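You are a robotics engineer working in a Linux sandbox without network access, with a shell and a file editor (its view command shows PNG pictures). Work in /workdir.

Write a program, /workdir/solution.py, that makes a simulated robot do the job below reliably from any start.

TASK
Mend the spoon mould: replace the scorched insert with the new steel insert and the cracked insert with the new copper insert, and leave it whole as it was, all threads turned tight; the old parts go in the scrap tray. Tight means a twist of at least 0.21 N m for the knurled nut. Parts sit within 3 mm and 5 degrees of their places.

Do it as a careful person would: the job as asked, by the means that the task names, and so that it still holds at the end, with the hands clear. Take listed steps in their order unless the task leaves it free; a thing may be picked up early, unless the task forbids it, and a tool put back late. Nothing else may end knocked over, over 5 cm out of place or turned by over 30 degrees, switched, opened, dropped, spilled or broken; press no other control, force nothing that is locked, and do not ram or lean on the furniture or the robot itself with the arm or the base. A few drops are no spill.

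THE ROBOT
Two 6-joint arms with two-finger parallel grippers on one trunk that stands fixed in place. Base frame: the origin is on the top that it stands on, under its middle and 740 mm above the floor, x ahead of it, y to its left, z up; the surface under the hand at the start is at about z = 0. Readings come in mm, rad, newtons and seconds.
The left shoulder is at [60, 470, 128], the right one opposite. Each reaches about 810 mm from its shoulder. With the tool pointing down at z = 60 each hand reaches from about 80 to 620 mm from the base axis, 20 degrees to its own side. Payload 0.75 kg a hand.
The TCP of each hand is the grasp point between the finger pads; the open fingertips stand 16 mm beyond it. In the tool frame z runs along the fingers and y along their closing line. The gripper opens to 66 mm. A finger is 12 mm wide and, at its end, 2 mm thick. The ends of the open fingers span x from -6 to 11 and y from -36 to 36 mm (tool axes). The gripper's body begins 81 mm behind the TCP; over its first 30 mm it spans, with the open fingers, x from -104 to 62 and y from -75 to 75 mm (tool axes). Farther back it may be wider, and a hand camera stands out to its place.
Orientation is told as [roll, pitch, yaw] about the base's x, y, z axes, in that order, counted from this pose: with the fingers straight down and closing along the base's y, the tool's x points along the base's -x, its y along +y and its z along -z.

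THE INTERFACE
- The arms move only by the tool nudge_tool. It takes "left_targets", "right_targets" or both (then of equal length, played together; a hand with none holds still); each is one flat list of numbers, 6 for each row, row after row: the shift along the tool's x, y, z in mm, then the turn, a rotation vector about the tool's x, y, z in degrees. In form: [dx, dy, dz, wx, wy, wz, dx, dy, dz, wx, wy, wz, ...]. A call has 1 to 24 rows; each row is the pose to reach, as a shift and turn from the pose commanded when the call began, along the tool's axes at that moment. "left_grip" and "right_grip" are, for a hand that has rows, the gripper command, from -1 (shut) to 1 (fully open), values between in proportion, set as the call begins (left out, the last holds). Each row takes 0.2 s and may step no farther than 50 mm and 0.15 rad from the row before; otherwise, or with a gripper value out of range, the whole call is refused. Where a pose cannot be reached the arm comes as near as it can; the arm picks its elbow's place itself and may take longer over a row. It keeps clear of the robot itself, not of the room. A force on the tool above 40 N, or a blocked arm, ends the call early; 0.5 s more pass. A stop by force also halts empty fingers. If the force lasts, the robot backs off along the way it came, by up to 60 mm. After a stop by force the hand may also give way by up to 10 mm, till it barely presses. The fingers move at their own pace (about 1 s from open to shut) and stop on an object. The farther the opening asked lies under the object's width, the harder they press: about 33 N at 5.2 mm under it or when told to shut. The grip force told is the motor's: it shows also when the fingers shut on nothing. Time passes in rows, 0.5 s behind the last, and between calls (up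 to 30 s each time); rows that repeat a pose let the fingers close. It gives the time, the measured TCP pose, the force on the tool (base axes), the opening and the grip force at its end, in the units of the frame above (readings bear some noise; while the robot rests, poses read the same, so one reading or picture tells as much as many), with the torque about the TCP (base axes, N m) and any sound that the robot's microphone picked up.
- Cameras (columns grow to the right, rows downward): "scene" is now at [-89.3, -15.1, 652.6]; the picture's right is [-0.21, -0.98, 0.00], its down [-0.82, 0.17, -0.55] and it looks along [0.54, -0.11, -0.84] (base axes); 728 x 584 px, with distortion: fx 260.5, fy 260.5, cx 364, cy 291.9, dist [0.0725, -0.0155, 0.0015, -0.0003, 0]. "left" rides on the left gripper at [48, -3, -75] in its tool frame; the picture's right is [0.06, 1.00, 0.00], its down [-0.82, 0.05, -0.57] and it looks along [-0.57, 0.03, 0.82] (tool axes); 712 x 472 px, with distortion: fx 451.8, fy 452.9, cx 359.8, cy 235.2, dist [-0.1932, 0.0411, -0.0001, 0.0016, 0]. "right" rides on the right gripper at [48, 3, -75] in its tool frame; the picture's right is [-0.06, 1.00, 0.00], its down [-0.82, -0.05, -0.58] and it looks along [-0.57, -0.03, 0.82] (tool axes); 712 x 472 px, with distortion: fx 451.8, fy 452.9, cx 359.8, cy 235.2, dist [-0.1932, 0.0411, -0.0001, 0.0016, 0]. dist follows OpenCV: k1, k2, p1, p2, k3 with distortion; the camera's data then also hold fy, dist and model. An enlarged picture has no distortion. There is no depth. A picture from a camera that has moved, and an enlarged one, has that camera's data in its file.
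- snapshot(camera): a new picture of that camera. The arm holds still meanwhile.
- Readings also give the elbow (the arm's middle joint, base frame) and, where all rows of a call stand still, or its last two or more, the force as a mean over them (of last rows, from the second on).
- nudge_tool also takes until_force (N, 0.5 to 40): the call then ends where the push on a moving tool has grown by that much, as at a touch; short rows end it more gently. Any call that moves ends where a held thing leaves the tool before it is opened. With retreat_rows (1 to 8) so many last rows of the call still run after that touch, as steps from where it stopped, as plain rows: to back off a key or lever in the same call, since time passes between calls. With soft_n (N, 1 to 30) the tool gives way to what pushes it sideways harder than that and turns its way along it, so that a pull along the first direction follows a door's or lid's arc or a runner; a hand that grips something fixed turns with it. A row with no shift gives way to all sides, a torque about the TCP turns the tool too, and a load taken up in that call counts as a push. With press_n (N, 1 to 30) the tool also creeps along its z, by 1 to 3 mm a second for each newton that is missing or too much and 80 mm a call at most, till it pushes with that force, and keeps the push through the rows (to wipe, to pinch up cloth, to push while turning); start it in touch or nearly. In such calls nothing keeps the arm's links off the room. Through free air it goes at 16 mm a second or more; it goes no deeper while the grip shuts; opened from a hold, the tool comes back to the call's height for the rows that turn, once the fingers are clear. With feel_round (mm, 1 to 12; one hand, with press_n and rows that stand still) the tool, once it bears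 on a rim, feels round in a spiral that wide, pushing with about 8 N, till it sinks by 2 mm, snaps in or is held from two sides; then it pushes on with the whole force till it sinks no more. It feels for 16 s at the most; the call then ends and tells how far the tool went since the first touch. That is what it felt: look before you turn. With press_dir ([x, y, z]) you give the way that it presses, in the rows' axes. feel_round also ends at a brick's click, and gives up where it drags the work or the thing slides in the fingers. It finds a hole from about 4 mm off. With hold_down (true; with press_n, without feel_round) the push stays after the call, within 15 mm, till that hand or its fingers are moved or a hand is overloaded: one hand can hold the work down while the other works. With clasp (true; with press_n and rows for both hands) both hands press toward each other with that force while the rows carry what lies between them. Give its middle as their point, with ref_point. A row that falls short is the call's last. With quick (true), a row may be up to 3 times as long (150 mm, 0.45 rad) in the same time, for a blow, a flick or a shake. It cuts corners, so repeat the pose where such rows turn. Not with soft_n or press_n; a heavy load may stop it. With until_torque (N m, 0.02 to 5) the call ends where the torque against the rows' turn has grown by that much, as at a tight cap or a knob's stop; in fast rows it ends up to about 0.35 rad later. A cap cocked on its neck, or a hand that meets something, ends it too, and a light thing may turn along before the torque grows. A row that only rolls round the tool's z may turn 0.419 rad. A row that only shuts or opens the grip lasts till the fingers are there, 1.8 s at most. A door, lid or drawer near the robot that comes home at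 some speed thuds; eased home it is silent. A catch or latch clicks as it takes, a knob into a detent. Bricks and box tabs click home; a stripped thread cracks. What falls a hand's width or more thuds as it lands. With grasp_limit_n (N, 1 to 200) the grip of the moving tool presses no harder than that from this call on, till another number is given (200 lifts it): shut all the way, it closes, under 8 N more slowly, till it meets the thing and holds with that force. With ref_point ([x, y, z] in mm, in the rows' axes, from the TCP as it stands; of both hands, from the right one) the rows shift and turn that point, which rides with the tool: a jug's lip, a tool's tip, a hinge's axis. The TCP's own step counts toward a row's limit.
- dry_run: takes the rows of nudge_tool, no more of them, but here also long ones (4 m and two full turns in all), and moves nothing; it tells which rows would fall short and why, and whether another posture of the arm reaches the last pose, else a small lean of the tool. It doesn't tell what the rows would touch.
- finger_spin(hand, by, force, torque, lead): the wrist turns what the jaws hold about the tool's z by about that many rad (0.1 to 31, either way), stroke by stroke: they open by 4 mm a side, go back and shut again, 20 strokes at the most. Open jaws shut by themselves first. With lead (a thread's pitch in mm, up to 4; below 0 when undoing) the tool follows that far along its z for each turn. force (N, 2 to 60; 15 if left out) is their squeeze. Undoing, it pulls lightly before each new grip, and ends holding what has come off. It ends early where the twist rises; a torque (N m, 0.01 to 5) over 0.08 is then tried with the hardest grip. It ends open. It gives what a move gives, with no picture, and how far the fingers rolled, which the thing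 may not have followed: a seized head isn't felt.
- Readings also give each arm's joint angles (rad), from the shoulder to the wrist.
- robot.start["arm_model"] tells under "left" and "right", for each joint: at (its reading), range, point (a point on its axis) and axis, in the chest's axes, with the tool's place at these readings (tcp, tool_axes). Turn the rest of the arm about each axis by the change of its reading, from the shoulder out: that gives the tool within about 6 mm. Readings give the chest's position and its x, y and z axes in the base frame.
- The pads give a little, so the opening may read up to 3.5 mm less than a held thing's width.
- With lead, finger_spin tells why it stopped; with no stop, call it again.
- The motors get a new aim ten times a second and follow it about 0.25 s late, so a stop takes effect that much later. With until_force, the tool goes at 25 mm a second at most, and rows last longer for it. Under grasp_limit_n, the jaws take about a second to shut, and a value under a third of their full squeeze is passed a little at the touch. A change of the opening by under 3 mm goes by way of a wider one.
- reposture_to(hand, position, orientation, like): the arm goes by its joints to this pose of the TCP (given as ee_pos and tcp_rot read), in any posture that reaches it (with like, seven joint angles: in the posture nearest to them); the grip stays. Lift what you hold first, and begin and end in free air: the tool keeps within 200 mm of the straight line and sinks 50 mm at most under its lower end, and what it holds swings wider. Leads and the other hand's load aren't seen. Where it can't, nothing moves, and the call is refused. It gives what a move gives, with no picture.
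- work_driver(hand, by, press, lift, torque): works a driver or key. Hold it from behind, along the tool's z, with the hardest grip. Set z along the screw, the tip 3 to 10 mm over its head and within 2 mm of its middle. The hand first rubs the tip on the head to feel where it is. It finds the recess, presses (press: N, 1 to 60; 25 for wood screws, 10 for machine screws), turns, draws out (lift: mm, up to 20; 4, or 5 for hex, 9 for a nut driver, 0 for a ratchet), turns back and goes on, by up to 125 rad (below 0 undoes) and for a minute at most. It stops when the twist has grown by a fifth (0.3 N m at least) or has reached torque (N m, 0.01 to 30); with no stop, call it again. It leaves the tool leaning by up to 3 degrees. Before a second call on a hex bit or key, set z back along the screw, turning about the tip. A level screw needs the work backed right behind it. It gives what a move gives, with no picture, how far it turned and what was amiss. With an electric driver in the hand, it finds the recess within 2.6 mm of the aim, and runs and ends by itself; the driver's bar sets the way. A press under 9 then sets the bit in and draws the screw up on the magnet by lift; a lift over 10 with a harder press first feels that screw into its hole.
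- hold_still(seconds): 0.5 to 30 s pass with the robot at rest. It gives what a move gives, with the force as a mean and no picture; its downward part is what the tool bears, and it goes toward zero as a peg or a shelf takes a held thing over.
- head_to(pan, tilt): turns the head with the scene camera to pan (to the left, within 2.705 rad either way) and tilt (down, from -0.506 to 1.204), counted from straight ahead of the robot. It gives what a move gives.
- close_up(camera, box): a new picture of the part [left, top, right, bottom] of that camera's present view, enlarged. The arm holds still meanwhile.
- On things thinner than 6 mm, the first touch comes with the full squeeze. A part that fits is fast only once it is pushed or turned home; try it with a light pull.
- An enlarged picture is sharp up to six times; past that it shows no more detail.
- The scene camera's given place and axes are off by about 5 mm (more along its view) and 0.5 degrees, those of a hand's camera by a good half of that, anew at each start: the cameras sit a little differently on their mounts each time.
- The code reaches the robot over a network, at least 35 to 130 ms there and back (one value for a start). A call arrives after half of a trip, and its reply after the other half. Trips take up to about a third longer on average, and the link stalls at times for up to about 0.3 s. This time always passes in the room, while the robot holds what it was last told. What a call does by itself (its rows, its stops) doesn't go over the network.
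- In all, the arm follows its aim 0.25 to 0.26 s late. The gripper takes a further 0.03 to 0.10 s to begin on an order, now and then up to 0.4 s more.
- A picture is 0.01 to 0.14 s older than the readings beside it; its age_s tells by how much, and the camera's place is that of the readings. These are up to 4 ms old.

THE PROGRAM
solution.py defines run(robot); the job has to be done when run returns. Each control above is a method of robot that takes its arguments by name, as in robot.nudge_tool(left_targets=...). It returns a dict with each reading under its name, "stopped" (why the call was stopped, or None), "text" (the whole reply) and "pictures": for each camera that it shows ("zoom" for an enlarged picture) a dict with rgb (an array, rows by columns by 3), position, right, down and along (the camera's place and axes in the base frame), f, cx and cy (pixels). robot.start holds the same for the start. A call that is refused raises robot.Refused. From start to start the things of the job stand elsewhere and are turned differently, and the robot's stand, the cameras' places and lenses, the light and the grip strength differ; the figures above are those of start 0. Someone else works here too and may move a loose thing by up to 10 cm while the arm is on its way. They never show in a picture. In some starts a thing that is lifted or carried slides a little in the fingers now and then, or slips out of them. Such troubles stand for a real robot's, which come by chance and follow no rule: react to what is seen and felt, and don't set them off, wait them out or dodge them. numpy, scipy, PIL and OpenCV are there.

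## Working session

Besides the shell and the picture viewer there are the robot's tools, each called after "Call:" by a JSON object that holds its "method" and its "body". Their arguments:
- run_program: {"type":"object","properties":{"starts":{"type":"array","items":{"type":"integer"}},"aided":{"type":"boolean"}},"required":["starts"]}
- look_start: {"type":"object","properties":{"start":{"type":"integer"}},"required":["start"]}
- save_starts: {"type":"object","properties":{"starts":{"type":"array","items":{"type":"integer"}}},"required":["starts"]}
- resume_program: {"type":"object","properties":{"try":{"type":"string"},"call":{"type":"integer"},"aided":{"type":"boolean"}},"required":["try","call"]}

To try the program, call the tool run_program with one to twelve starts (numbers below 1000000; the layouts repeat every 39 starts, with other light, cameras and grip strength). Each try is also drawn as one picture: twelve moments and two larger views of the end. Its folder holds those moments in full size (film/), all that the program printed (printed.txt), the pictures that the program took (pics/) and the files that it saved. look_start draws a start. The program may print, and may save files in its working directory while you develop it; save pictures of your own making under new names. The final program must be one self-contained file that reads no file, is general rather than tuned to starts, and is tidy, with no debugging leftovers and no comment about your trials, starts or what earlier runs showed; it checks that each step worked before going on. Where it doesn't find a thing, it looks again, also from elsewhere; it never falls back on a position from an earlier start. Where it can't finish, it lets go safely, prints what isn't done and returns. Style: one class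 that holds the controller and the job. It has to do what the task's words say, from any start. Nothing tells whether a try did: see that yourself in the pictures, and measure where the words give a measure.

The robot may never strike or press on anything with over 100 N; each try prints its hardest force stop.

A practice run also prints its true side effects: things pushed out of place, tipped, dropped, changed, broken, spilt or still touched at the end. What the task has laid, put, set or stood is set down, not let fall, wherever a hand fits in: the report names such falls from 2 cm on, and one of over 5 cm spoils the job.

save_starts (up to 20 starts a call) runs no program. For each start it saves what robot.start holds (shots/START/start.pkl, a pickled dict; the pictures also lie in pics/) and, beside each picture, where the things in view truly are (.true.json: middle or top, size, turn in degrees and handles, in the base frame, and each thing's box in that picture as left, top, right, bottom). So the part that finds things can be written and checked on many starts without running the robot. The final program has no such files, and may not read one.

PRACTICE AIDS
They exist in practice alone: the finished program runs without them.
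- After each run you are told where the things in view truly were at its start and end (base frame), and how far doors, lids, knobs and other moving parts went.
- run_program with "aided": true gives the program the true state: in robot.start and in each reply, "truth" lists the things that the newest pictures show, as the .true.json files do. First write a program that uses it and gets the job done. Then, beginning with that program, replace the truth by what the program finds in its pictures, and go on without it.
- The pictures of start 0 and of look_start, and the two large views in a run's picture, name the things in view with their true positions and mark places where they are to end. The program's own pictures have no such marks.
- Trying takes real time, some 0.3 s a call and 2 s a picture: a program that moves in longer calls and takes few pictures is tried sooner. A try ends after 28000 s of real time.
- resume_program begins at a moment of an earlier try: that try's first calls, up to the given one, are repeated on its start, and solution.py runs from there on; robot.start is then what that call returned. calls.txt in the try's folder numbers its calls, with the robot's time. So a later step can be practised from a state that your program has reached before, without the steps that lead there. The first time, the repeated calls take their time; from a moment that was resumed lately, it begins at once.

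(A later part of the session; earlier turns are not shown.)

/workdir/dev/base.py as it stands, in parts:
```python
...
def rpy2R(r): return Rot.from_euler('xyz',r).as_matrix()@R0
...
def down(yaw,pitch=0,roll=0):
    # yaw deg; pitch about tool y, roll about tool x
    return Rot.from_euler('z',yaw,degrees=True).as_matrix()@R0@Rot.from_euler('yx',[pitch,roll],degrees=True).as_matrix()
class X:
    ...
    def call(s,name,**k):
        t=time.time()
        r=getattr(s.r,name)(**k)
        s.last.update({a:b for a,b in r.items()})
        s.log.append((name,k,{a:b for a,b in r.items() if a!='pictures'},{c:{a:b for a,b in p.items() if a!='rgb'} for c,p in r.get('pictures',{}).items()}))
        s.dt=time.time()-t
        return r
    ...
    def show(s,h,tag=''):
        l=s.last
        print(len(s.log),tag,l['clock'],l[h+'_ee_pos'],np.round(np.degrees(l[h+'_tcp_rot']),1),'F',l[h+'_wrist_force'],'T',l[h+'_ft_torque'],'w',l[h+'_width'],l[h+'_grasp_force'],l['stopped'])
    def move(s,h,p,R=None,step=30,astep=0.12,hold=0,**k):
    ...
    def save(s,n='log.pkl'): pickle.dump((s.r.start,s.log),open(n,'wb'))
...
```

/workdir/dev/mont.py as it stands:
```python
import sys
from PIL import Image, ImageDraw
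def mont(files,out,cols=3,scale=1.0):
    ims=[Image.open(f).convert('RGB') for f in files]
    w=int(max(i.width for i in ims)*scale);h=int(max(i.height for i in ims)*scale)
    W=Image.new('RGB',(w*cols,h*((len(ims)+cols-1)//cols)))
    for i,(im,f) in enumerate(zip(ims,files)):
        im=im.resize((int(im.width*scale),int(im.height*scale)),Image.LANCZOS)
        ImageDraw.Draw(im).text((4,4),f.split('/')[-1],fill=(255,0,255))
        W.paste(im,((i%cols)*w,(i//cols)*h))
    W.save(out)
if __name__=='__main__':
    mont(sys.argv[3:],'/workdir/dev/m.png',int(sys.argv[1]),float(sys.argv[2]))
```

View /workdir/dev/m.png

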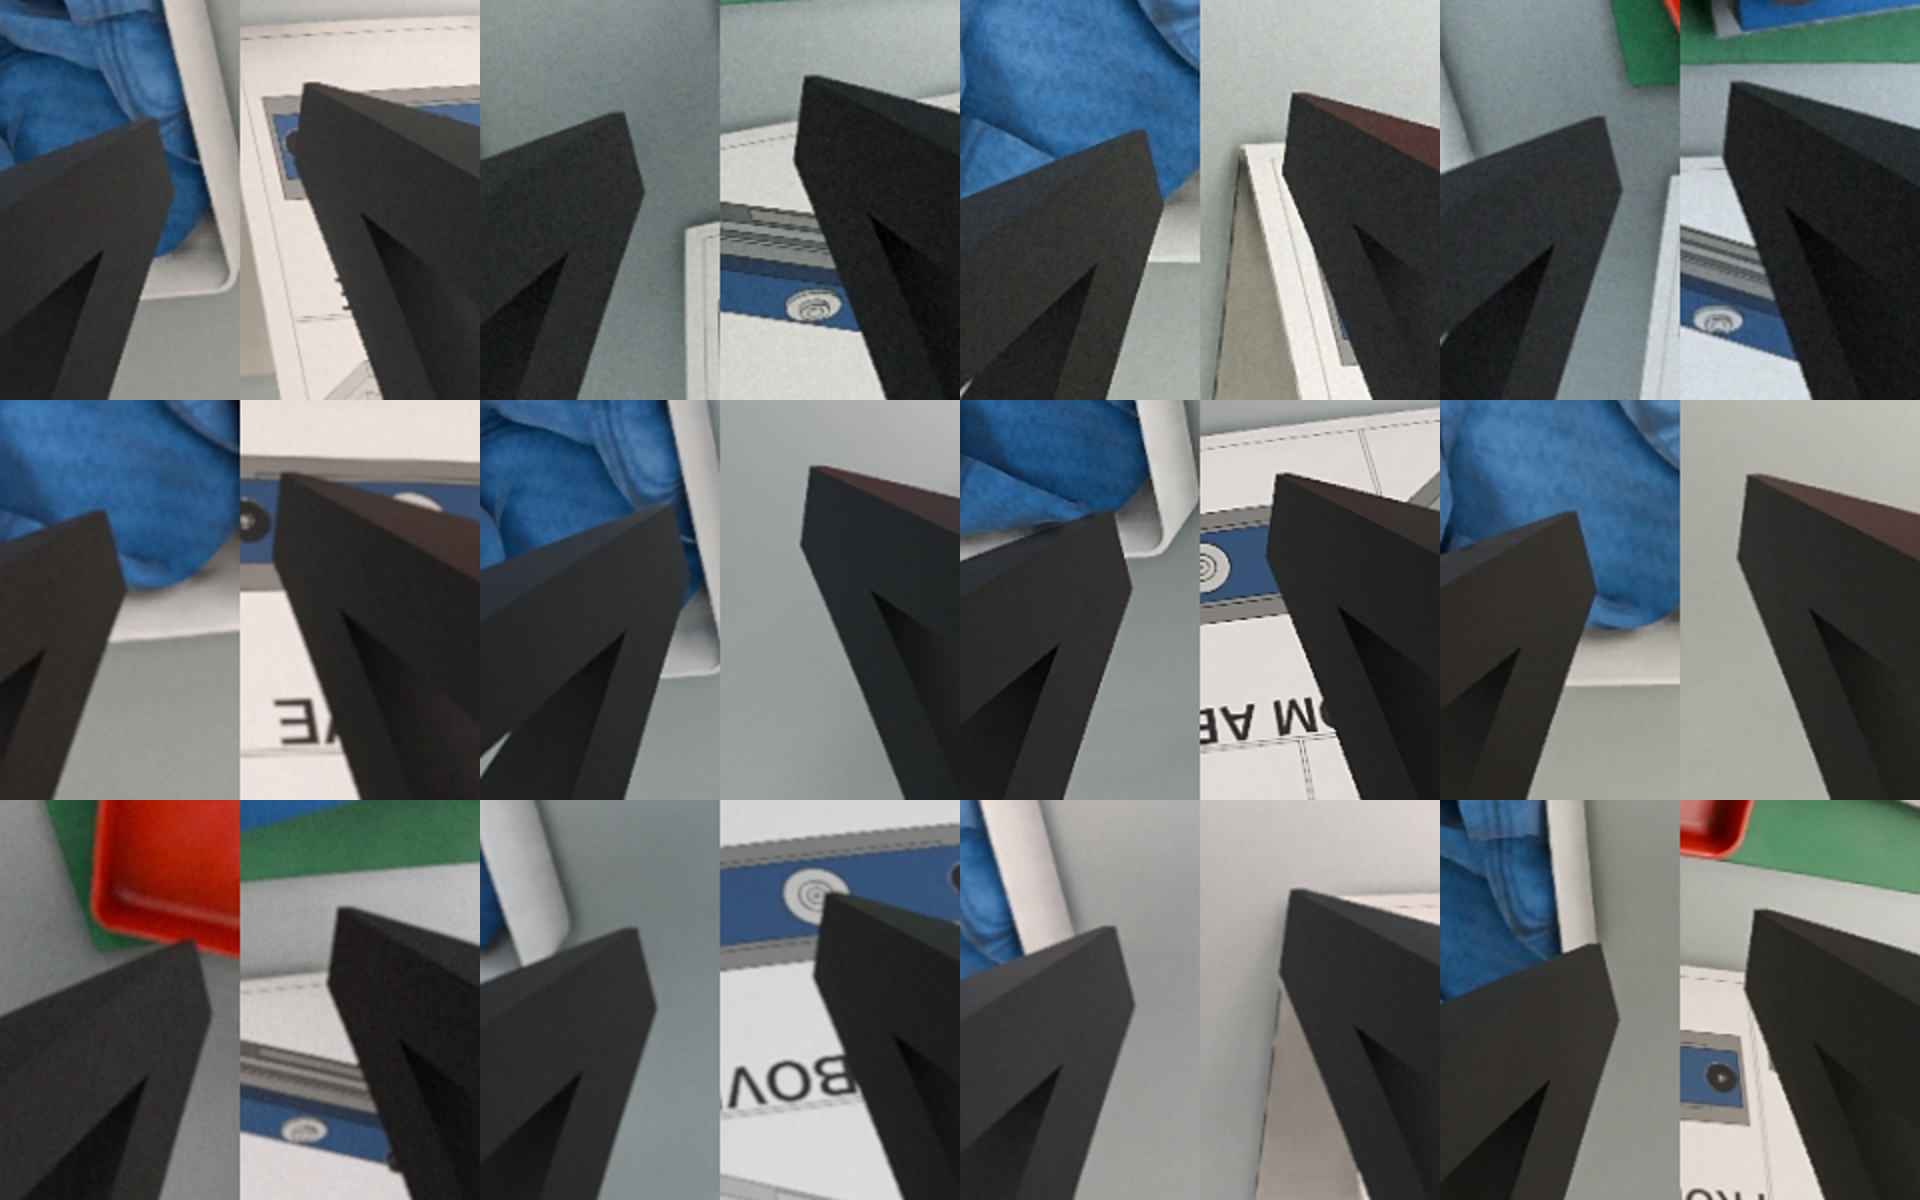

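View /workdir/runs/003_start0/pics/024_right.png

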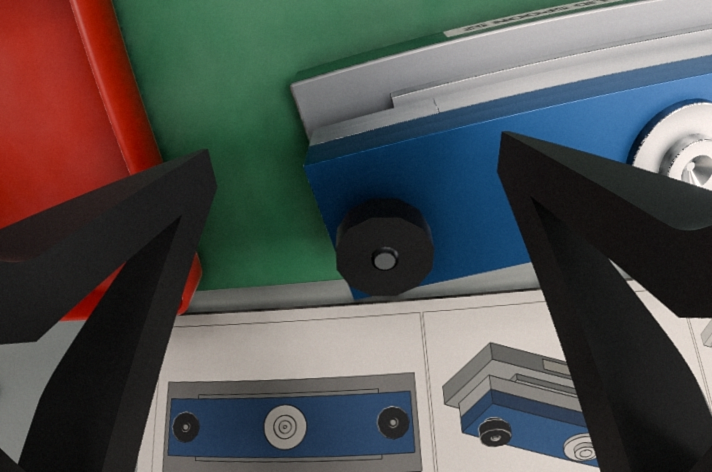

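```bash
cd /workdir; cat > dev/vis0.py <<'EOF'
import numpy as np, cv2, json, pickle
from scipy.spatial.transform import Rotation as Rot
def pose(p,R=np.eye(3)):
    T=np.eye(4);T[:3,:3]=R;T[:3,3]=p;return T
def rz(deg): return Rot.from_euler('z',deg,degrees=True).as_matrix()
def inv(T): return pose(-T[:3,:3].T@T[:3,3],T[:3,:3].T)
def app(T,P): return P@T[:3,:3].T+T[:3,3]
def twist(v): return pose(v[:3],Rot.from_rotvec(v[3:]).as_matrix())
class View:
    def __init__(s,pic):
        s.rgb=pic['rgb'];s.h,s.w=s.rgb.shape[:2]
        s.f=pic['f'];s.fy=pic.get('fy',pic['f']);s.cx=pic['cx'];s.cy=pic['cy'];s.dist=np.array(pic.get('dist',[0]*5),float)
        U,_,Vt=np.linalg.svd(np.array([pic['right'],pic['down'],pic['along']]).T)
        s.T=pose(pic['position'],U@Vt)
        s.img=cv2.GaussianBlur(s.rgb.astype(np.float32),(0,0),0.7)
        s.mask=np.zeros((s.h,s.w),bool)
    def proj(s,Pc):
        z=np.maximum(Pc[...,2],1.);x=Pc[...,0]/z;y=Pc[...,1]/z
        k1,k2,p1,p2,k3=s.dist;r2=np.minimum(x*x+y*y,2.5);g=1+r2*(k1+r2*(k2+r2*k3))
        return np.stack([s.f*(x*g+2*p1*x*y+p2*(r2+2*x*x))+s.cx,s.fy*(y*g+p1*(r2+2*y*y)+2*p2*x*y)+s.cy],-1)
    def rays(s,uv):
        K=np.array([[s.f,0,s.cx],[0,s.fy,s.cy],[0,0,1]])
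        xy=cv2.undistortPointsIter(np.array(uv,float).reshape(-1,1,2),K,s.dist,None,None,(3,30,1e-8)).reshape(-1,2)
        return np.c_[xy,np.ones(len(xy))]
def load(path):
    d=json.load(open(path.replace('.png','.json')));d['rgb']=cv2.imread(path)[:,:,::-1].copy();return View(d)
EOF
python3 - <<'EOF'
import sys; sys.path.insert(0,'dev')
from vis0 import *
from base import rpy2R
st,log=pickle.load(open('runs/003_start0/log.pkl','rb'))
for i,(n,k,r,p) in enumerate(log):
    if 'right_ee_pos' in r: last=r
    if 'right' in p:
        c=p['right'];R=rpy2R(last['right_tcp_rot'])
        print(np.round(R.T@(c['position']-last['right_ee_pos']),1),np.round(R.T@c['along'],4),c['age_s'],c['position'],c['along'])
print(log[3][2]['text'])
print([t for t in log[4][2]['truth']])
EOF
python3 - <<'EOF'
from PIL import Image
a=Image.open('/workdir/runs/003_start0/pics/020_right.png').resize((1424,944),Image.BICUBIC);a.save('/workdir/dev/m.png')
EOF
```

```text
[ 46.7   3.3 -76. ] [-0.573  -0.0327  0.8189] 0.038 [ 303.2 -251.3  267.4] [ 0.0292  0.5706 -0.8207]
[ 46.5   3.5 -75.7] [-0.5736 -0.0335  0.8184] 0.026 [ 303.1 -212.2  209.5] [ 0.0357  0.5751 -0.8173]
[ 47.3   3.6 -76. ] [-0.5728 -0.0346  0.819 ] 0.016 [ 239.5 -198.6  221.5] [ 0.4304  0.3794 -0.8191]
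[ 47.7   3.6 -75.9] [-0.5731 -0.0339  0.8188] 0.027 [ 208.5 -131.6  241.4] [ 0.5731 -0.0355 -0.8187]
[ 47.7   3.4 -75.9] [-0.5734 -0.0334  0.8185] 0.018 [ 239.6 -234.2  190.2] [ 0.5749 -0.0305 -0.8176]
[ 48.    3.8 -76. ] [-0.5743 -0.0344  0.818 ] 0.029 [239.  -31.8 191.2] [ 0.5768 -0.0377 -0.8161]
[ 48.6   3.2 -76. ] [-0.5747 -0.0345  0.8177] 0.019 [244.3 -70.6 241. ] [ 0.3822 -0.4362 -0.8147]
[ 48.5   2.4 -75.9] [-0.5738 -0.0348  0.8182] 0.043 [310.2 -27.5 241.1] [-0.0406 -0.5735 -0.8181]
[ 47.8   3.8 -76. ] [-0.5733 -0.0335  0.8187] 0.033 [ 209.4 -132.5  240.9] [ 0.575  -0.035  -0.8174]
[ 46.5   3.1 -76.3] [-0.5739 -0.0333  0.8183] 0.042 [ 304.2 -213.5  209.6] [ 0.0279  0.5683 -0.8224]
clock: 5.5
left_ee_pos: [396.7, 469.9, 299.5]
left_tcp_rot: [0.0, 0.011, 0.002]
left_wrist_force: [2.2, -0.2, 0.8]
left_ft_torque: [0.09, 0.1, 0.09]
left_width: 66.0
left_grasp_force: 0.1
left_joint angles: [0.002, -0.042, 0.0, 1.381, 0.0, 1.813, 0.002]
left_elbow: [106.9, 469.9, 430.2]
right_ee_pos: [306.2, -204.8, 191.3]
right_tcp_rot: [0.002, 0.003, 1.574]
right_wrist_force: [2.8, 2.9, 4.2]
right_ft_torque: [-0.29, 0.13, 0.01]
right_width: 66.0
right_grasp_force: 0.0
right_joint angles: [0.824, 0.017, 0.0, 1.672, -0.002, 1.456, -0.752]
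right_elbow: [104.1, -422.0, 427.0]
right joints allow a turn about the tool's z of: [3.665, -2.269]
chest position: [0.1, 0.0, 128.1]
chest axes: [[1.0, 0.0, 0.0], [0.0, 1.0, 0.0], [0.0, 0.0, 1.0]]
head pan, tilt: [-0.209, 0.99]
[{'name': 'mould bolster', 'centre': [307.0, -136.0, 45.0], 'size': [250.0, 90.0, 79.0], 'yaw': -80.0, 'tilt': 0, 'foot_top_z': [6.0, 85.0]}, {'name': 'steel insert', 'centre': [464.0, 137.0, 11.0], 'size': [72.0, 42.0, 23.0], 'yaw': 76.0, 'tilt': 0, 'foot_top_z': [0.0, 23.0]}, {'name': 'copper insert', 'centre': [172.0, 106.0, 15.0], 'size': [72.0, 42.0, 23.0], 'yaw': -114.0, 'tilt': 6, 'foot_top_z': [0.0, 30.0]}, {'name': 'retainer frame', 'centre': [307.0, -136.0, 43.0], 'size': [240.0, 56.0, 16.0], 'yaw': -80.0, 'tilt': 0, 'foot_top_z': [35.0, 51.0]}, {'name': 'sprue plate', 'centre': [307.0, -136.0, 63.0], 'size': [240.0, 56.0, 25.0], 'yaw': -80.0, 'tilt': 0, 'foot_top_z': [51.0, 76.0]}, {'name': 'knurled nut', 'centre': [290.0, -35.0, 75.0], 'size': [30.0, 30.0, 17.0], 'yaw': -80.0, 'tilt': 0, 'foot_top_z': [67.0, 84.0]}, {'name': 'knurled nut', 'centre': [324.0, -237.0, 75.0], 'size': [30.0, 30.0, 17.0], 'yaw': -80.0, 'tilt': 0, 'foot_top_z': [67.0, 84.0]}, {'name': 'mould scrap', 'top': [301.0, -399.0, 10.0], 'size': [124.0, 164.0], 'yaw': -89.0}, {'name': 'service board', 'centre': [298.0, -164.0, 3.0], 'size': [620.0, 190.0, 6.0], 'yaw': -89.0, 'tilt': 0, 'foot_top_z': [0.0, 6.0]}, {'name': 'mould leaflet', 'centre': [509.0, -171.0, 133.0], 'size': [420.0, 193.0, 265.0], 'yaw': -90.0, 'tilt': 0, 'foot_top_z': [0.0, 265.0]}, {'name': 'scrap tray', 'centre': [301.0, -399.0, 21.0], 'size': [130.0, 170.0, 30.0], 'yaw': -89.0, 'tilt': 0, 'foot_top_z': [6.0, 36.0]}, {'name': 'red spoon case', 'centre': [367.0, 350.0, 10.0], 'size': [62.0, 36.0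, 19.0], 'yaw': 178.0, 'tilt': 0, 'foot_top_z': [0.0, 19.0]}, {'name': 'yellow spoon case', 'centre': [488.0, 310.0, 10.0], 'size': [62.0, 36.0, 19.0], 'yaw': -174.0, 'tilt': 0, 'foot_top_z': [0.0, 19.0]}, {'name': 'green spoon case', 'centre': [627.0, 410.0, 10.0], 'size': [62.0, 36.0, 19.0], 'yaw': 172.0, 'tilt': 0, 'foot_top_z': [0.0, 19.0]}]
```

View /workdir/dev/m.png

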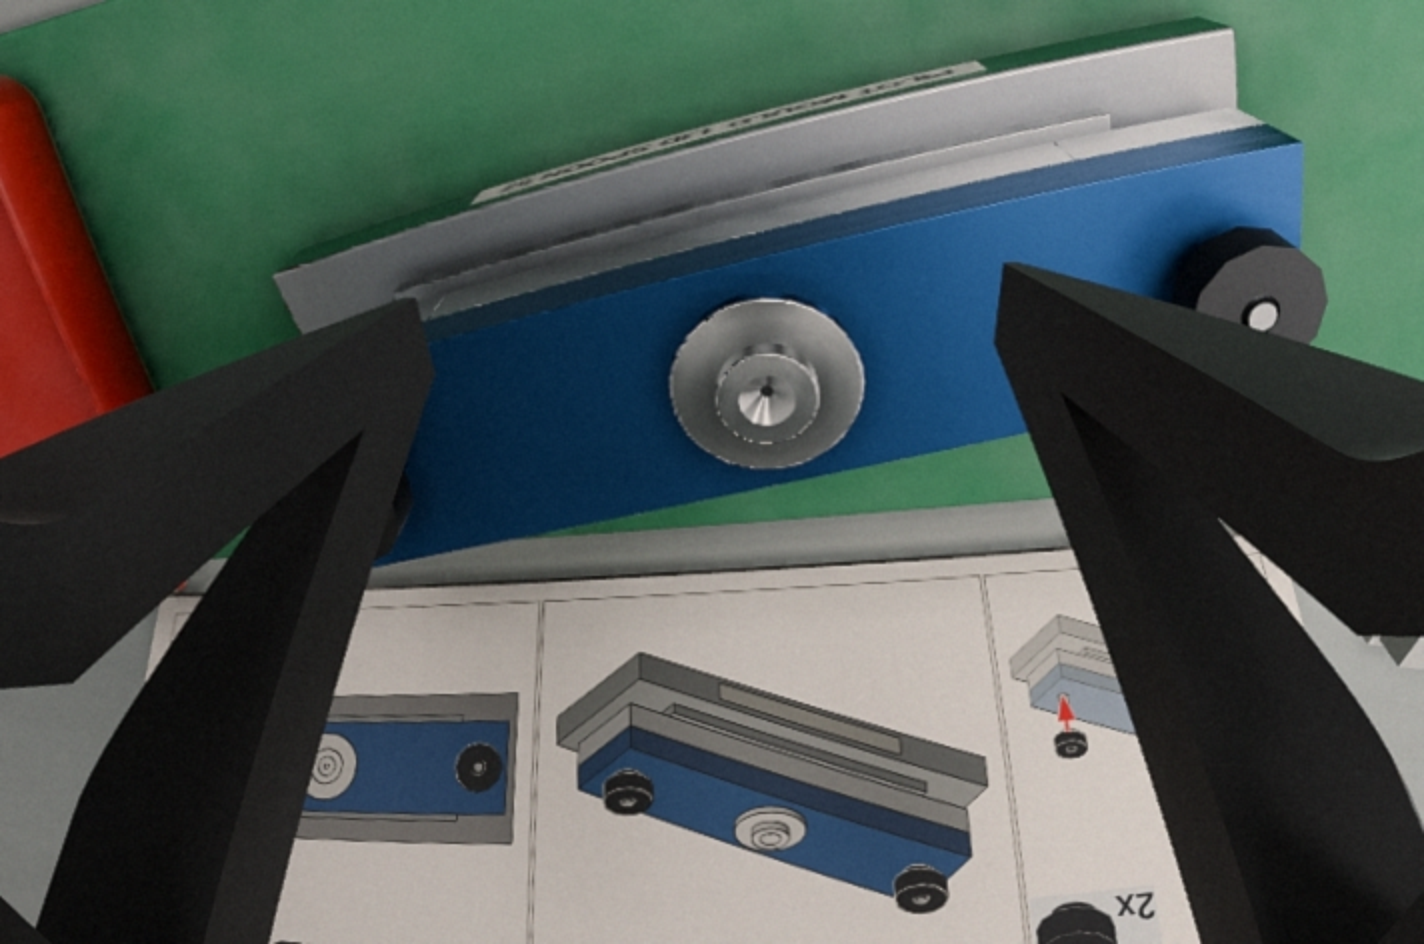

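```bash
cd /workdir; cat > dev/vis1.py <<'EOF'
from vis0 import *
BINS=12
def edges(s):
    img=cv2.GaussianBlur(s.rgb.astype(np.float32),(0,0),1.0)
    gx=cv2.Scharr(img,cv2.CV_32F,1,0)/32;gy=cv2.Scharr(img,cv2.CV_32F,0,1)/32
    a=(gx*gx).sum(2);b=(gx*gy).sum(2);c=(gy*gy).sum(2)
    mag=np.sqrt(np.maximum((a+c)/2+np.sqrt(((a-c)/2)**2+b*b),0)/3)
    a,b,c=[cv2.GaussianBlur(t,(0,0),1.0) for t in (a,b,c)]
    ang=0.5*np.arctan2(2*b,a-c)
    nx,ny=np.cos(ang),np.sin(ang)
    X,Y=np.meshgrid(np.arange(s.w,dtype=np.float32),np.arange(s.h,dtype=np.float32))
    m1=cv2.remap(mag,X+nx,Y+ny,cv2.INTER_LINEAR,borderMode=cv2.BORDER_REPLICATE);m0=cv2.remap(mag,X-nx,Y-ny,cv2.INTER_LINEAR,borderMode=cv2.BORDER_REPLICATE)
    noise=np.median(mag);s.noise=noise
    low=max(1.2,3*noise)
    on=(mag>low)&(mag>=m1)&(mag>m0)&~s.mask
    n,lab,st,_=cv2.connectedComponentsWithStats(on.astype(np.uint8))
    on&=st[lab,4]>=6
    v,u=np.nonzero(on)
    off=0.5*(m0[on]-m1[on])/(m0[on]+m1[on]-2*mag[on]-1e-6)
    s.exy=np.c_[u+off*nx[on],v+off*ny[on]];s.estr=np.clip(mag[on]/(4*low),0,1)**0.5;s.on=on
    ea=ang[on];s.near=np.zeros((BINS,s.h,s.w),np.int32)
    for k in range(BINS):
        sel=np.nonzero(np.abs((ea-k*np.pi/BINS+np.pi/2)%np.pi-np.pi/2)<np.radians(18))[0]
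        if not len(sel): continue
        src=np.ones((s.h,s.w),np.uint8);src[v[sel],u[sel]]=0
        _,l=cv2.distanceTransformWithLabels(src,cv2.DIST_L2,5,labelType=cv2.DIST_LABEL_PIXEL)
        s.near[k]=sel[np.clip(l-1,0,len(sel)-1)]
class Shape:
    def __init__(s): s.P=np.zeros((0,3));s.D=np.zeros((0,3));s.tag=[];s.boxes=[];s.cyls=[];s.sil=[]
    def line(s,a,b,step=1.5):
        a=np.array(a,float);b=np.array(b,float);L=np.linalg.norm(b-a);n=max(1,int(round(L/step)))
        s.P=np.r_[s.P,a+np.outer((np.arange(n)+.5)/n,b-a)];s.D=np.r_[s.D,np.tile((b-a)/n,(n,1))]
    def rect(s,sx,sy,z,x=0):
        c=[(x-sx/2,-sy/2,z),(x+sx/2,-sy/2,z),(x+sx/2,sy/2,z),(x-sx/2,sy/2,z)]
        for i in range(4): s.line(c[i-1],c[i])
        return c
    def box(s,sx,sy,z0,z1,x=0,solid=True,foot=True):
        if foot: s.rect(sx,sy,z0,x)
        for c in s.rect(sx,sy,z1,x): s.line(c,(c[0],c[1],z0))
        if solid: s.boxes.append(([x-sx/2,-sy/2,z0],[x+sx/2,sy/2,z1]))
    def ring(s,r,z,x=0,step=1.0):
        n=int(2*np.pi*r/step);t=np.arange(n)*2*np.pi/n
        s.P=np.r_[s.P,np.c_[x+r*np.cos(t),r*np.sin(t),np.full(n,z)]];s.D=np.r_[s.D,np.c_[-np.sin(t),np.cos(t),0*t]*2*np.pi*r/n]
    def cyl(s,r,z0,z1,x=0,foot=True):
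        s.ring(r,z1,x)
        if foot: s.ring(r,z0,x)
        s.cyls.append((x,r,z0,z1))
    def hides(s,P,C,eps=0.15):
        d=C-P;d=np.where(np.abs(d)<1e-9,1e-9,d);hid=np.zeros(len(P),bool)
        for lo,hi in s.boxes:
            t0=(np.array(lo)+[eps,eps,-0.0]-P)/d;t1=(np.array(hi)-eps-P)/d
            hid|=np.maximum(np.minimum(t0,t1).max(1),1e-4)<np.minimum(np.maximum(t0,t1).min(1),1)
        for x,r,z0,z1 in s.cyls:
            q=P[:,:2]-[x,0];a=(d[:,:2]**2).sum(1);b=(q*d[:,:2]).sum(1);disc=b*b-a*((q*q).sum(1)-(r-eps)**2)
            root=np.sqrt(np.maximum(disc,0));t0=(z0-P[:,2])/d[:,2];t1=(z1-eps-P[:,2])/d[:,2]
            hid|=(disc>0)&(np.maximum(np.maximum((-b-root)/a,np.minimum(t0,t1)),1e-4)<np.minimum(np.minimum((root-b)/a,np.maximum(t0,t1)),1))
        return hid
    def visible(s,T,others=()):
        C=inv(T)[:3,3];P=[s.P];D=[s.D]
        for x,r,z0,z1 in s.cyls:
            q=C[:2]-[x,0];L=np.linalg.norm(q)
            if L>r+1:
                n=max(1,int(z1-z0));z=z0+(np.arange(n)+.5)*(z1-z0)/n
                for sg in (1,-1):
                    t=np.arctan2(q[1],q[0])+sg*np.arccos(r/L)
                    P.append(np.c_[np.full(n,x+r*np.cos(t)),np.full(n,r*np.sin(t)),z]);D.append(np.tile([0,0,(z1-z0)/n],(n,1)))
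        P=np.concatenate(P);D=np.concatenate(D)
        ok=~s.hides(P,C)
        for sh,To in others:
            M=inv(To)@T;ok&=~sh.hides(app(M,P),app(M,C))
        return P[ok],D[ok]
def thin(v,T,P,D,n,margin=0):
    Pc=app(T,P);uv=v.proj(Pc);L=np.linalg.norm(v.proj(app(T,P+D))-uv,axis=1)
    ok=(Pc[:,2]>20)&(uv[:,0]>-margin)&(uv[:,0]<v.w+margin)&(uv[:,1]>-margin)&(uv[:,1]<v.h+margin)
    c=np.cumsum(L*ok);gap=max(2,c[-1]/n)
    keep=np.diff(np.floor(np.r_[0,c]/gap))>0
    return P[keep],D[keep]
def match(v,Ts,P,D):
    Pc=P@Ts[:,:3,:3].transpose(0,2,1)+Ts[:,None,:3,3]
    uv=v.proj(Pc);t=v.proj(Pc+0.2*D@Ts[:,:3,:3].transpose(0,2,1))-uv
    t/=np.linalg.norm(t,axis=-1,keepdims=True)+1e-12
    n=np.stack([-t[...,1],t[...,0]],-1)
    k=np.round(np.arctan2(n[...,1],n[...,0])*BINS/np.pi).astype(int)%BINS
    u=np.clip(np.round(uv[...,0]).astype(int),0,v.w-1);w=np.clip(np.round(uv[...,1]).astype(int),0,v.h-1)
    seen=(u>2)&(u<v.w-3)&(w>2)&(w<v.h-3)&~v.mask[w,u]
    i=v.near[k,w,u];e=v.exy[i]-uv
    r=(e*n).sum(-1);d2=r*r+np.maximum(np.abs((e*t).sum(-1))-1,0)**2
    return Pc,uv,n,r,d2,v.estr[i]*seen,seen
def twists(V):
    T=np.tile(np.eye(4),(len(V),1,1));T[:,:3,:3]=Rot.from_rotvec(V[:,3:]).as_matrix();T[:,:3,3]=V[:,:3];return T
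def untwist(T): return np.concatenate([T[...,:3,3],Rot.from_matrix(T[...,:3,:3]).as_rotvec()],-1)
def fit(v,shape,T0,pivot,sig,others=(),tries=2000,keep=24,seed=0):
    """T = pivot @ twist(z*sig) @ inv(pivot) @ T0"""
    sig=np.array(sig,float)*np.r_[1,1,1,[np.pi/180]*3];B=inv(pivot)@T0
    Pa,Da=shape.visible(T0,others)
    P,D=thin(v,T0,Pa,Da,160,40)
    Z=np.random.default_rng(seed).normal(size=(tries,6));Z[0]=0
    mk=lambda Z:pivot@twists(Z*sig)@B
    Pc,uv,n,r,d2,w,seen=match(v,mk(Z),P,D)
    sc=(w*np.exp(-d2/(2*25))).sum(1)/np.maximum(seen.sum(1),0.6*seen[0].sum())
    Z=Z[np.argsort(-sc)[:keep]]
    def step(Z,P,D,s):
        Pc,uv,n,r,d2,w,seen=match(v,mk(Z),P,D)
        g=np.stack([((v.proj(Pc+e*0.01)-uv)*n).sum(-1)*100 for e in np.eye(3)],-1)@pivot[:3,:3]
        q=(Pc-pivot[:3,3])@pivot[:3,:3]-(Z*sig)[:,None,:3]
        J=np.concatenate([g,np.cross(q,g)],-1)*sig
        W=w/(1+d2/s**2)**2/(s*s)*min(1,60/len(P))
        H=np.einsum('kn,kni,knj->kij',W,J,J)
        dZ=np.linalg.solve(H+np.eye(6),(np.einsum('kn,kni,kn->ki',W,J,r)-Z)[...,None])[...,0]
        return Z+dZ,(w*np.exp(-d2/(2*1.3**2))).sum(1)/np.maximum(seen.sum(1),1),H
    P,D=thin(v,T0,Pa,Da,300,40)
    for s in (6,5,4,3,3,2.5,2,2,1.5,1.5,1.2,1.2): Z,sc,H=step(Z,P,D,s)
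    o=np.argsort(-(sc-0.002*(Z*Z).sum(1)));Z=Z[o[:1]]
    T=mk(Z)[0];P,D=thin(v,T,*shape.visible(T,others),1200)
    for s in (2,1.5,1.2,1,1,.8,.8,.8): Z,sc,H=step(Z,P,D,s)
    return mk(Z)[0],sc[0],np.sqrt(np.diag(np.linalg.inv(H[0]+np.eye(6))))*sig*np.r_[1,1,1,[180/np.pi]*3]
def draw(v,items,scale=2,show_edges=False):
    im=v.rgb.copy()
    if show_edges: im[v.on]=(255,255,0)
    im=cv2.resize(im,None,fx=scale,fy=scale,interpolation=cv2.INTER_CUBIC)
    for i,(sh,T) in enumerate(items):
        P,D=sh.visible(T,[o for j,o in enumerate(items) if j!=i]);Pc=app(T,P)
        for p in v.proj(Pc[Pc[:,2]>10]):
            cv2.circle(im,(int(((p[0]+.5)*scale-.5)*16),int(((p[1]+.5)*scale-.5)*16)),12,[(255,0,255),(0,255,255),(255,128,0),(0,255,0)][i%4],-1,cv2.LINE_AA,4)
    return im
EOF
cat > dev/t1.py <<'EOF'
from vis1 import *
import glob,time
from PIL import Image
def assembled():
    s=Shape();s.box(250,90,0,20);s.box(180,60,20,29);s.box(240,56,29,45);s.box(240,56,45,61)
    s.cyl(20,61,64,foot=False);s.cyl(10,64,70,foot=False)
    for x in (-102,102): s.cyl(14.7,66,78,x);s.ring(3,79,x)
    return s
if __name__=='__main__':
    M=pose([307,-136,6],rz(-80));ims=[]
    for f in sorted(glob.glob('../runs/003_start0/pics/0*_right.png'))[1:]:
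        v=load(f);t=time.time()
        cv2.fillPoly(m:=np.zeros((v.h,v.w),np.uint8),[np.array([[0,220],[210,145],[222,185],[140,472],[0,472]]),np.array([[712,200],[500,126],[492,170],[580,472],[712,472]])],1);v.mask=m>0
        edges(v);t1=time.time()
        T0=inv(v.T)@M
        T,sc,sd=fit(v,assembled(),T0,pose([0,0,90]),[5,5,5,3,3,3])
        Ct=M@inv(T);E=Ct@inv(v.T)
        tcp=inv(v.T)@np.eye(4)
        q=np.array([0,0,0.]);tip=np.array([-2.9,4.5,89.5])
        print(f[-13:],round(v.noise,2),round(sc,2),np.round(app(Ct,tip)-app(v.T,tip),1),np.round(np.degrees(untwist(E)[3:]),2),np.round(sd,2),round(t1-t,2),round(time.time()-t1,2))
        ims.append(draw(v,[(assembled(),T)],1))
    ims+=[ims[0]*0]*2
    Image.fromarray(np.vstack([np.hstack(ims[i:i+3]) for i in (0,3,6)])).save('m.png')
EOF
cd dev; python3 t1.py
```

```text
006_right.png 0.67 0.81 [ 1.3 -3.6  2.2] [-1.1   1.5  -1.85] [0.5  0.66 0.49 0.23 0.17 0.12] 0.14 0.13
010_right.png 0.69 0.82 [ 1.2 -4.1  1.4] [-1.22  1.5  -1.94] [0.26 0.31 0.34 0.17 0.14 0.1 ] 0.09 0.11
015_right.png 0.68 0.74 [ 1.5 -3.7  1.4] [-1.23  1.35 -2.02] [0.68 0.47 0.52 0.29 0.37 0.12] 0.09 0.12
020_right.png 0.69 0.79 [ 3.  -3.7  2. ] [-1.86  1.72 -2.04] [0.93 0.48 0.64 0.24 0.36 0.12] 0.1 0.12
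024_right.png 0.71 0.75 [ 2.7 -3.6  1.3] [-0.81  2.08 -1.97] [0.42 0.24 0.49 0.22 0.36 0.11] 0.09 0.11
029_right.png 0.63 0.75 [ 2.4 -4.9  1.2] [-1.36  1.46 -1.88] [0.25 0.21 0.36 0.21 0.21 0.12] 0.08 0.1
034_right.png 0.69 0.68 [ 2.9 -2.2  2.2] [-1.58  1.52 -1.9 ] [0.52 0.73 0.58 0.29 0.2  0.12] 0.08 0.1
038_right.png 0.68 0.78 [ 3.8 -6.8  1.6] [-0.79  1.79 -1.81] [0.48 0.81 0.57 0.27 0.17 0.12] 0.08 0.1
043_right.png 0.71 0.79 [ 3.  -3.7  1.9] [-1.89  1.74 -2.04] [0.91 0.47 0.66 0.24 0.35 0.12] 0.08 0.1
048_right.png 0.68 0.83 [ 1.  -4.2  1.3] [-1.19  1.47 -1.94] [0.25 0.3  0.33 0.17 0.14 0.09] 0.08 0.1
```

View /workdir/dev/m.png

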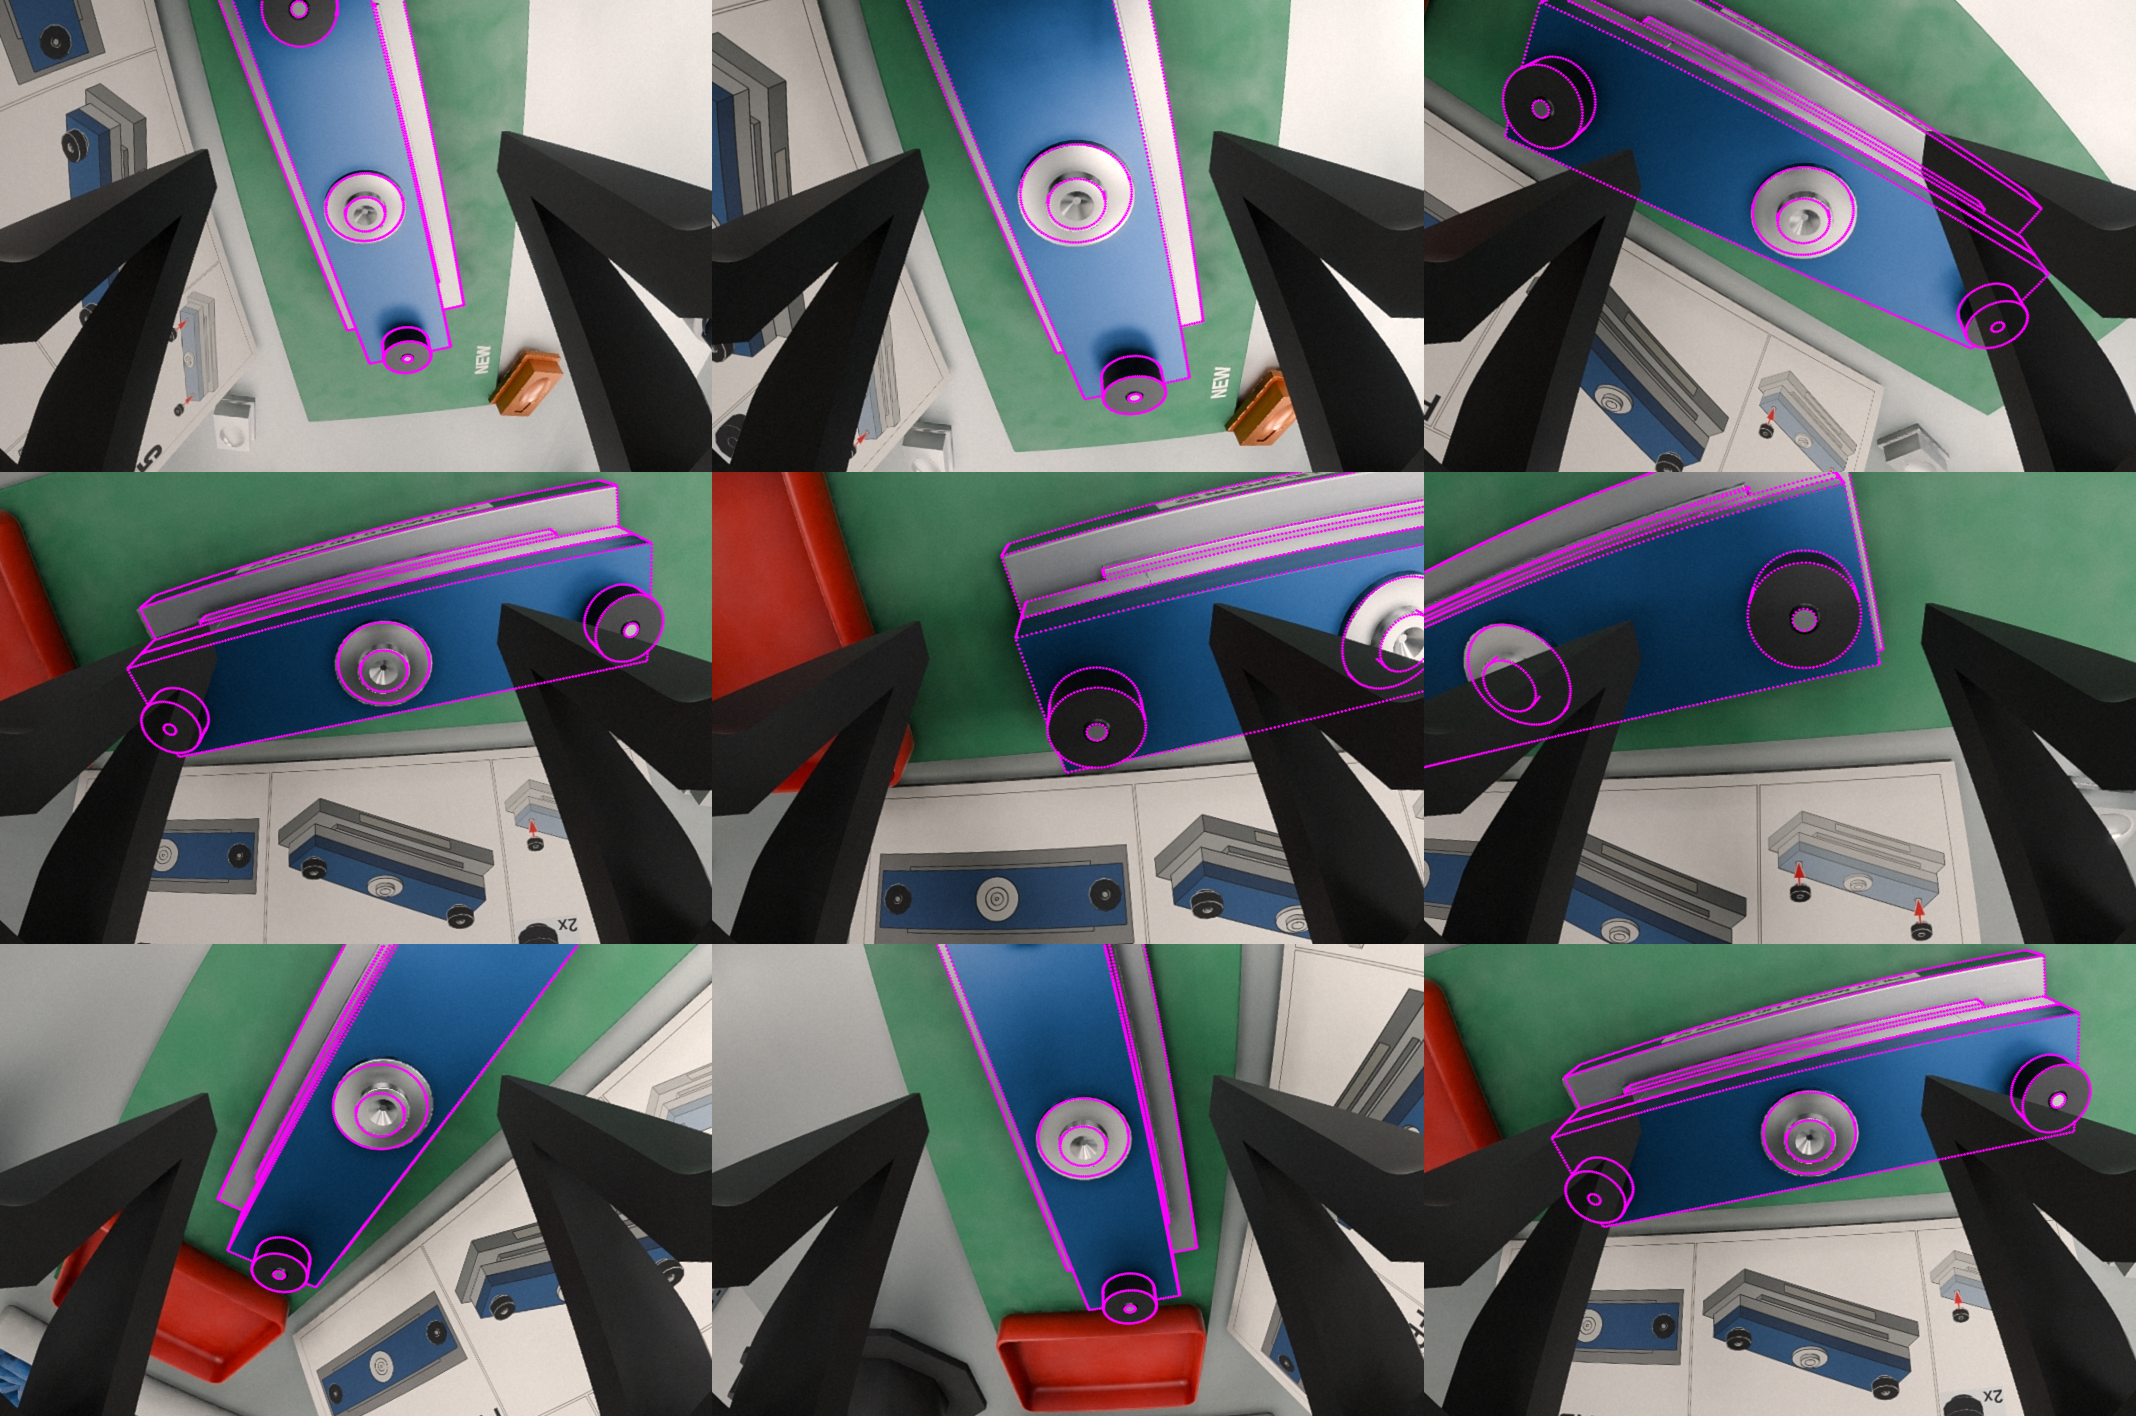

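```bash
cd /workdir; cat dev/base.py > solution.py; cat >> solution.py <<'EOF'
def run(robot):
    x=X(robot)
    for h,sg in (('right',-1),('left',1)):
        for it in range(2): x.move(h,[150,sg*190,200],down(0))
    for g in (1,0.7,0.3,-0.1,-0.5,-1):
        r=x.call('nudge_tool',left_targets=[0]*6,right_targets=[0]*6,left_grip=g,right_grip=g)
        x.show('left');x.show('right')
        x.call('snapshot',camera='left');x.call('snapshot',camera='right')
    x.save()
EOF
```

```text
(no output)
```

Call:
{"method": "run_program", "body": {"starts": [6]}}

```text
start 6: the program ran to its end; ended at 14 s after 22 calls; force stops 0; side effects: none; picture: runs/004_start6/film.png
truly, at the start (base frame, mm): mould bolster middle [267.0, -149.0, 45.0], turned -90.0 degrees; steel insert middle [295.0, 53.0, 17.0], turned 159.0 degrees; copper insert middle [344.0, 149.0, 17.0], turned 114.0 degrees; retainer frame middle [267.0, -149.0, 43.0], turned -90.0 degrees; sprue plate middle [267.0, -149.0, 63.0], turned -90.0 degrees; knurled nut middle [267.0, -47.0, 75.0], turned -90.0 degrees; knurled nut middle [268.0, -251.0, 75.0], turned -90.0 degrees; mould scrap top [306.0, -376.0, 10.0], turned -89.0 degrees; scrap tray middle [306.0, -376.0, 21.0], turned -89.0 degrees; red spoon case middle [367.0, 350.0, 10.0], turned 178.0 degrees; mould leaflet middle [550.0, -245.0, 133.0], turned -82.0 degrees; yellow spoon case middle [488.0, 310.0, 10.0], turned -174.0 degrees; green spoon case middle [627.0, 410.0, 10.0], turned 172.0 degrees; blue t-shirt middle [331.0, -700.0, 22.0], its own corners (two of the hem, then the upper outer ends) [[491.0, -810.0, 40.0], [221.0, -801.0, 34.0], [174.0, -678.0, 20.0], [469.0, -654.0, 36.0]], the middle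 of its top edge [297.0, -576.0, 44.0], 23% lying open; laundry basket middle [335.0, -700.0, 25.0], turned -90.0 degrees; service board middle [303.0, -141.0, 3.0], turned -89.0 degrees
truly, at the end (base frame, mm): mould bolster middle [267.0, -149.0, 45.0], turned -90.0 degrees; steel insert middle [295.0, 53.0, 17.0], turned 159.0 degrees; copper insert middle [344.0, 149.0, 17.0], turned 114.0 degrees; retainer frame middle [267.0, -149.0, 43.0], turned -90.0 degrees; sprue plate middle [267.0, -149.0, 63.0], turned -90.0 degrees; knurled nut middle [267.0, -47.0, 75.0], turned -90.0 degrees; mould scrap top [306.0, -376.0, 10.0], turned -89.0 degrees; service board middle [303.0, -141.0, 3.0], turned -89.0 degrees; scrap tray middle [306.0, -376.0, 21.0], turned -89.0 degrees; mould leaflet middle [550.0, -245.0, 133.0], turned -82.0 degrees; yellow spoon case middle [488.0, 310.0, 10.0], turned -174.0 degrees
5  8.6 [149.5, 189.1, 199.6] [-0.1 -0.4 -0.3] F [-3.2, 7.2, -2.9] T [0.33, -0.01, 0.0] w 66.0 0.0 None
5  8.6 [150.1, -187.2, 199.9] [ 0.3 -0.4  0.2] F [-1.5, -4.3, -0.8] T [-0.22, -0.01, -0.01] w 66.0 0.0 None
8  9.7 [149.7, 188.4, 199.8] [-0.3 -0.5 -0.3] F [-1.4, 4.8, -2.0] T [0.26, 0.13, -0.02] w 56.0 0.1 None
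8  9.7 [150.0, -187.1, 199.9] [ 0.3 -0.4  0.2] F [-1.2, -5.8, -1.6] T [0.07, -0.1, 0.0] w 56.0 0.1 None
11  10.8 [149.7, 188.0, 199.9] [-0.2 -0.6 -0.3] F [-2.4, 9.0, -4.6] T [-0.11, 0.07, -0.01] w 43.0 0.0 None
11  10.8 [149.9, -187.0, 200.0] [ 0.3 -0.3  0.2] F [-2.5, -4.8, -2.2] T [0.09, -0.12, -0.01] w 43.0 0.0 None
14  11.8 [149.9, 187.9, 200.0] [-0.4 -0.4 -0.3] F [-1.6, 3.4, -2.3] T [0.2, -0.02, -0.03] w 30.0 0.1 None
14  11.8 [149.9, -186.9, 200.4] [ 0.3 -0.3  0.2] F [-0.9, -4.8, -2.5] T [0.11, -0.07, -0.01] w 30.0 0.0 None
17  12.9 [150.2, 187.9, 200.1] [-0.3 -0.6 -0.3] F [-1.6, 6.2, -4.0] T [-0.05, 0.08, 0.01] w 16.0 0.1 None
17  12.9 [149.9, -186.8, 200.4] [ 0.3 -0.2  0.2] F [-2.5, -5.4, -2.8] T [0.06, -0.1, -0.04] w 17.0 0.1 None
20  14.0 [150.1, 187.9, 200.3] [-0.3 -0.5 -0.3] F [-2.7, 7.4, -4.7] T [-0.26, -0.2, -0.01] w 0.0 25.8 None
20  14.0 [149.8, -186.7, 200.5] [ 0.4 -0.2  0.2] F [-1.8, -5.4, -2.5] T [0.1, -0.1, 0.0] w 0.0 25.6 None
```

```bash
cd /workdir; python3 dev/mont.py 3 0.8 $(ls runs/004_start6/pics/*right.png | tail -6) $(ls runs/004_start6/pics/*left.png | tail -6| head -3)
```

```text
(no output)
```

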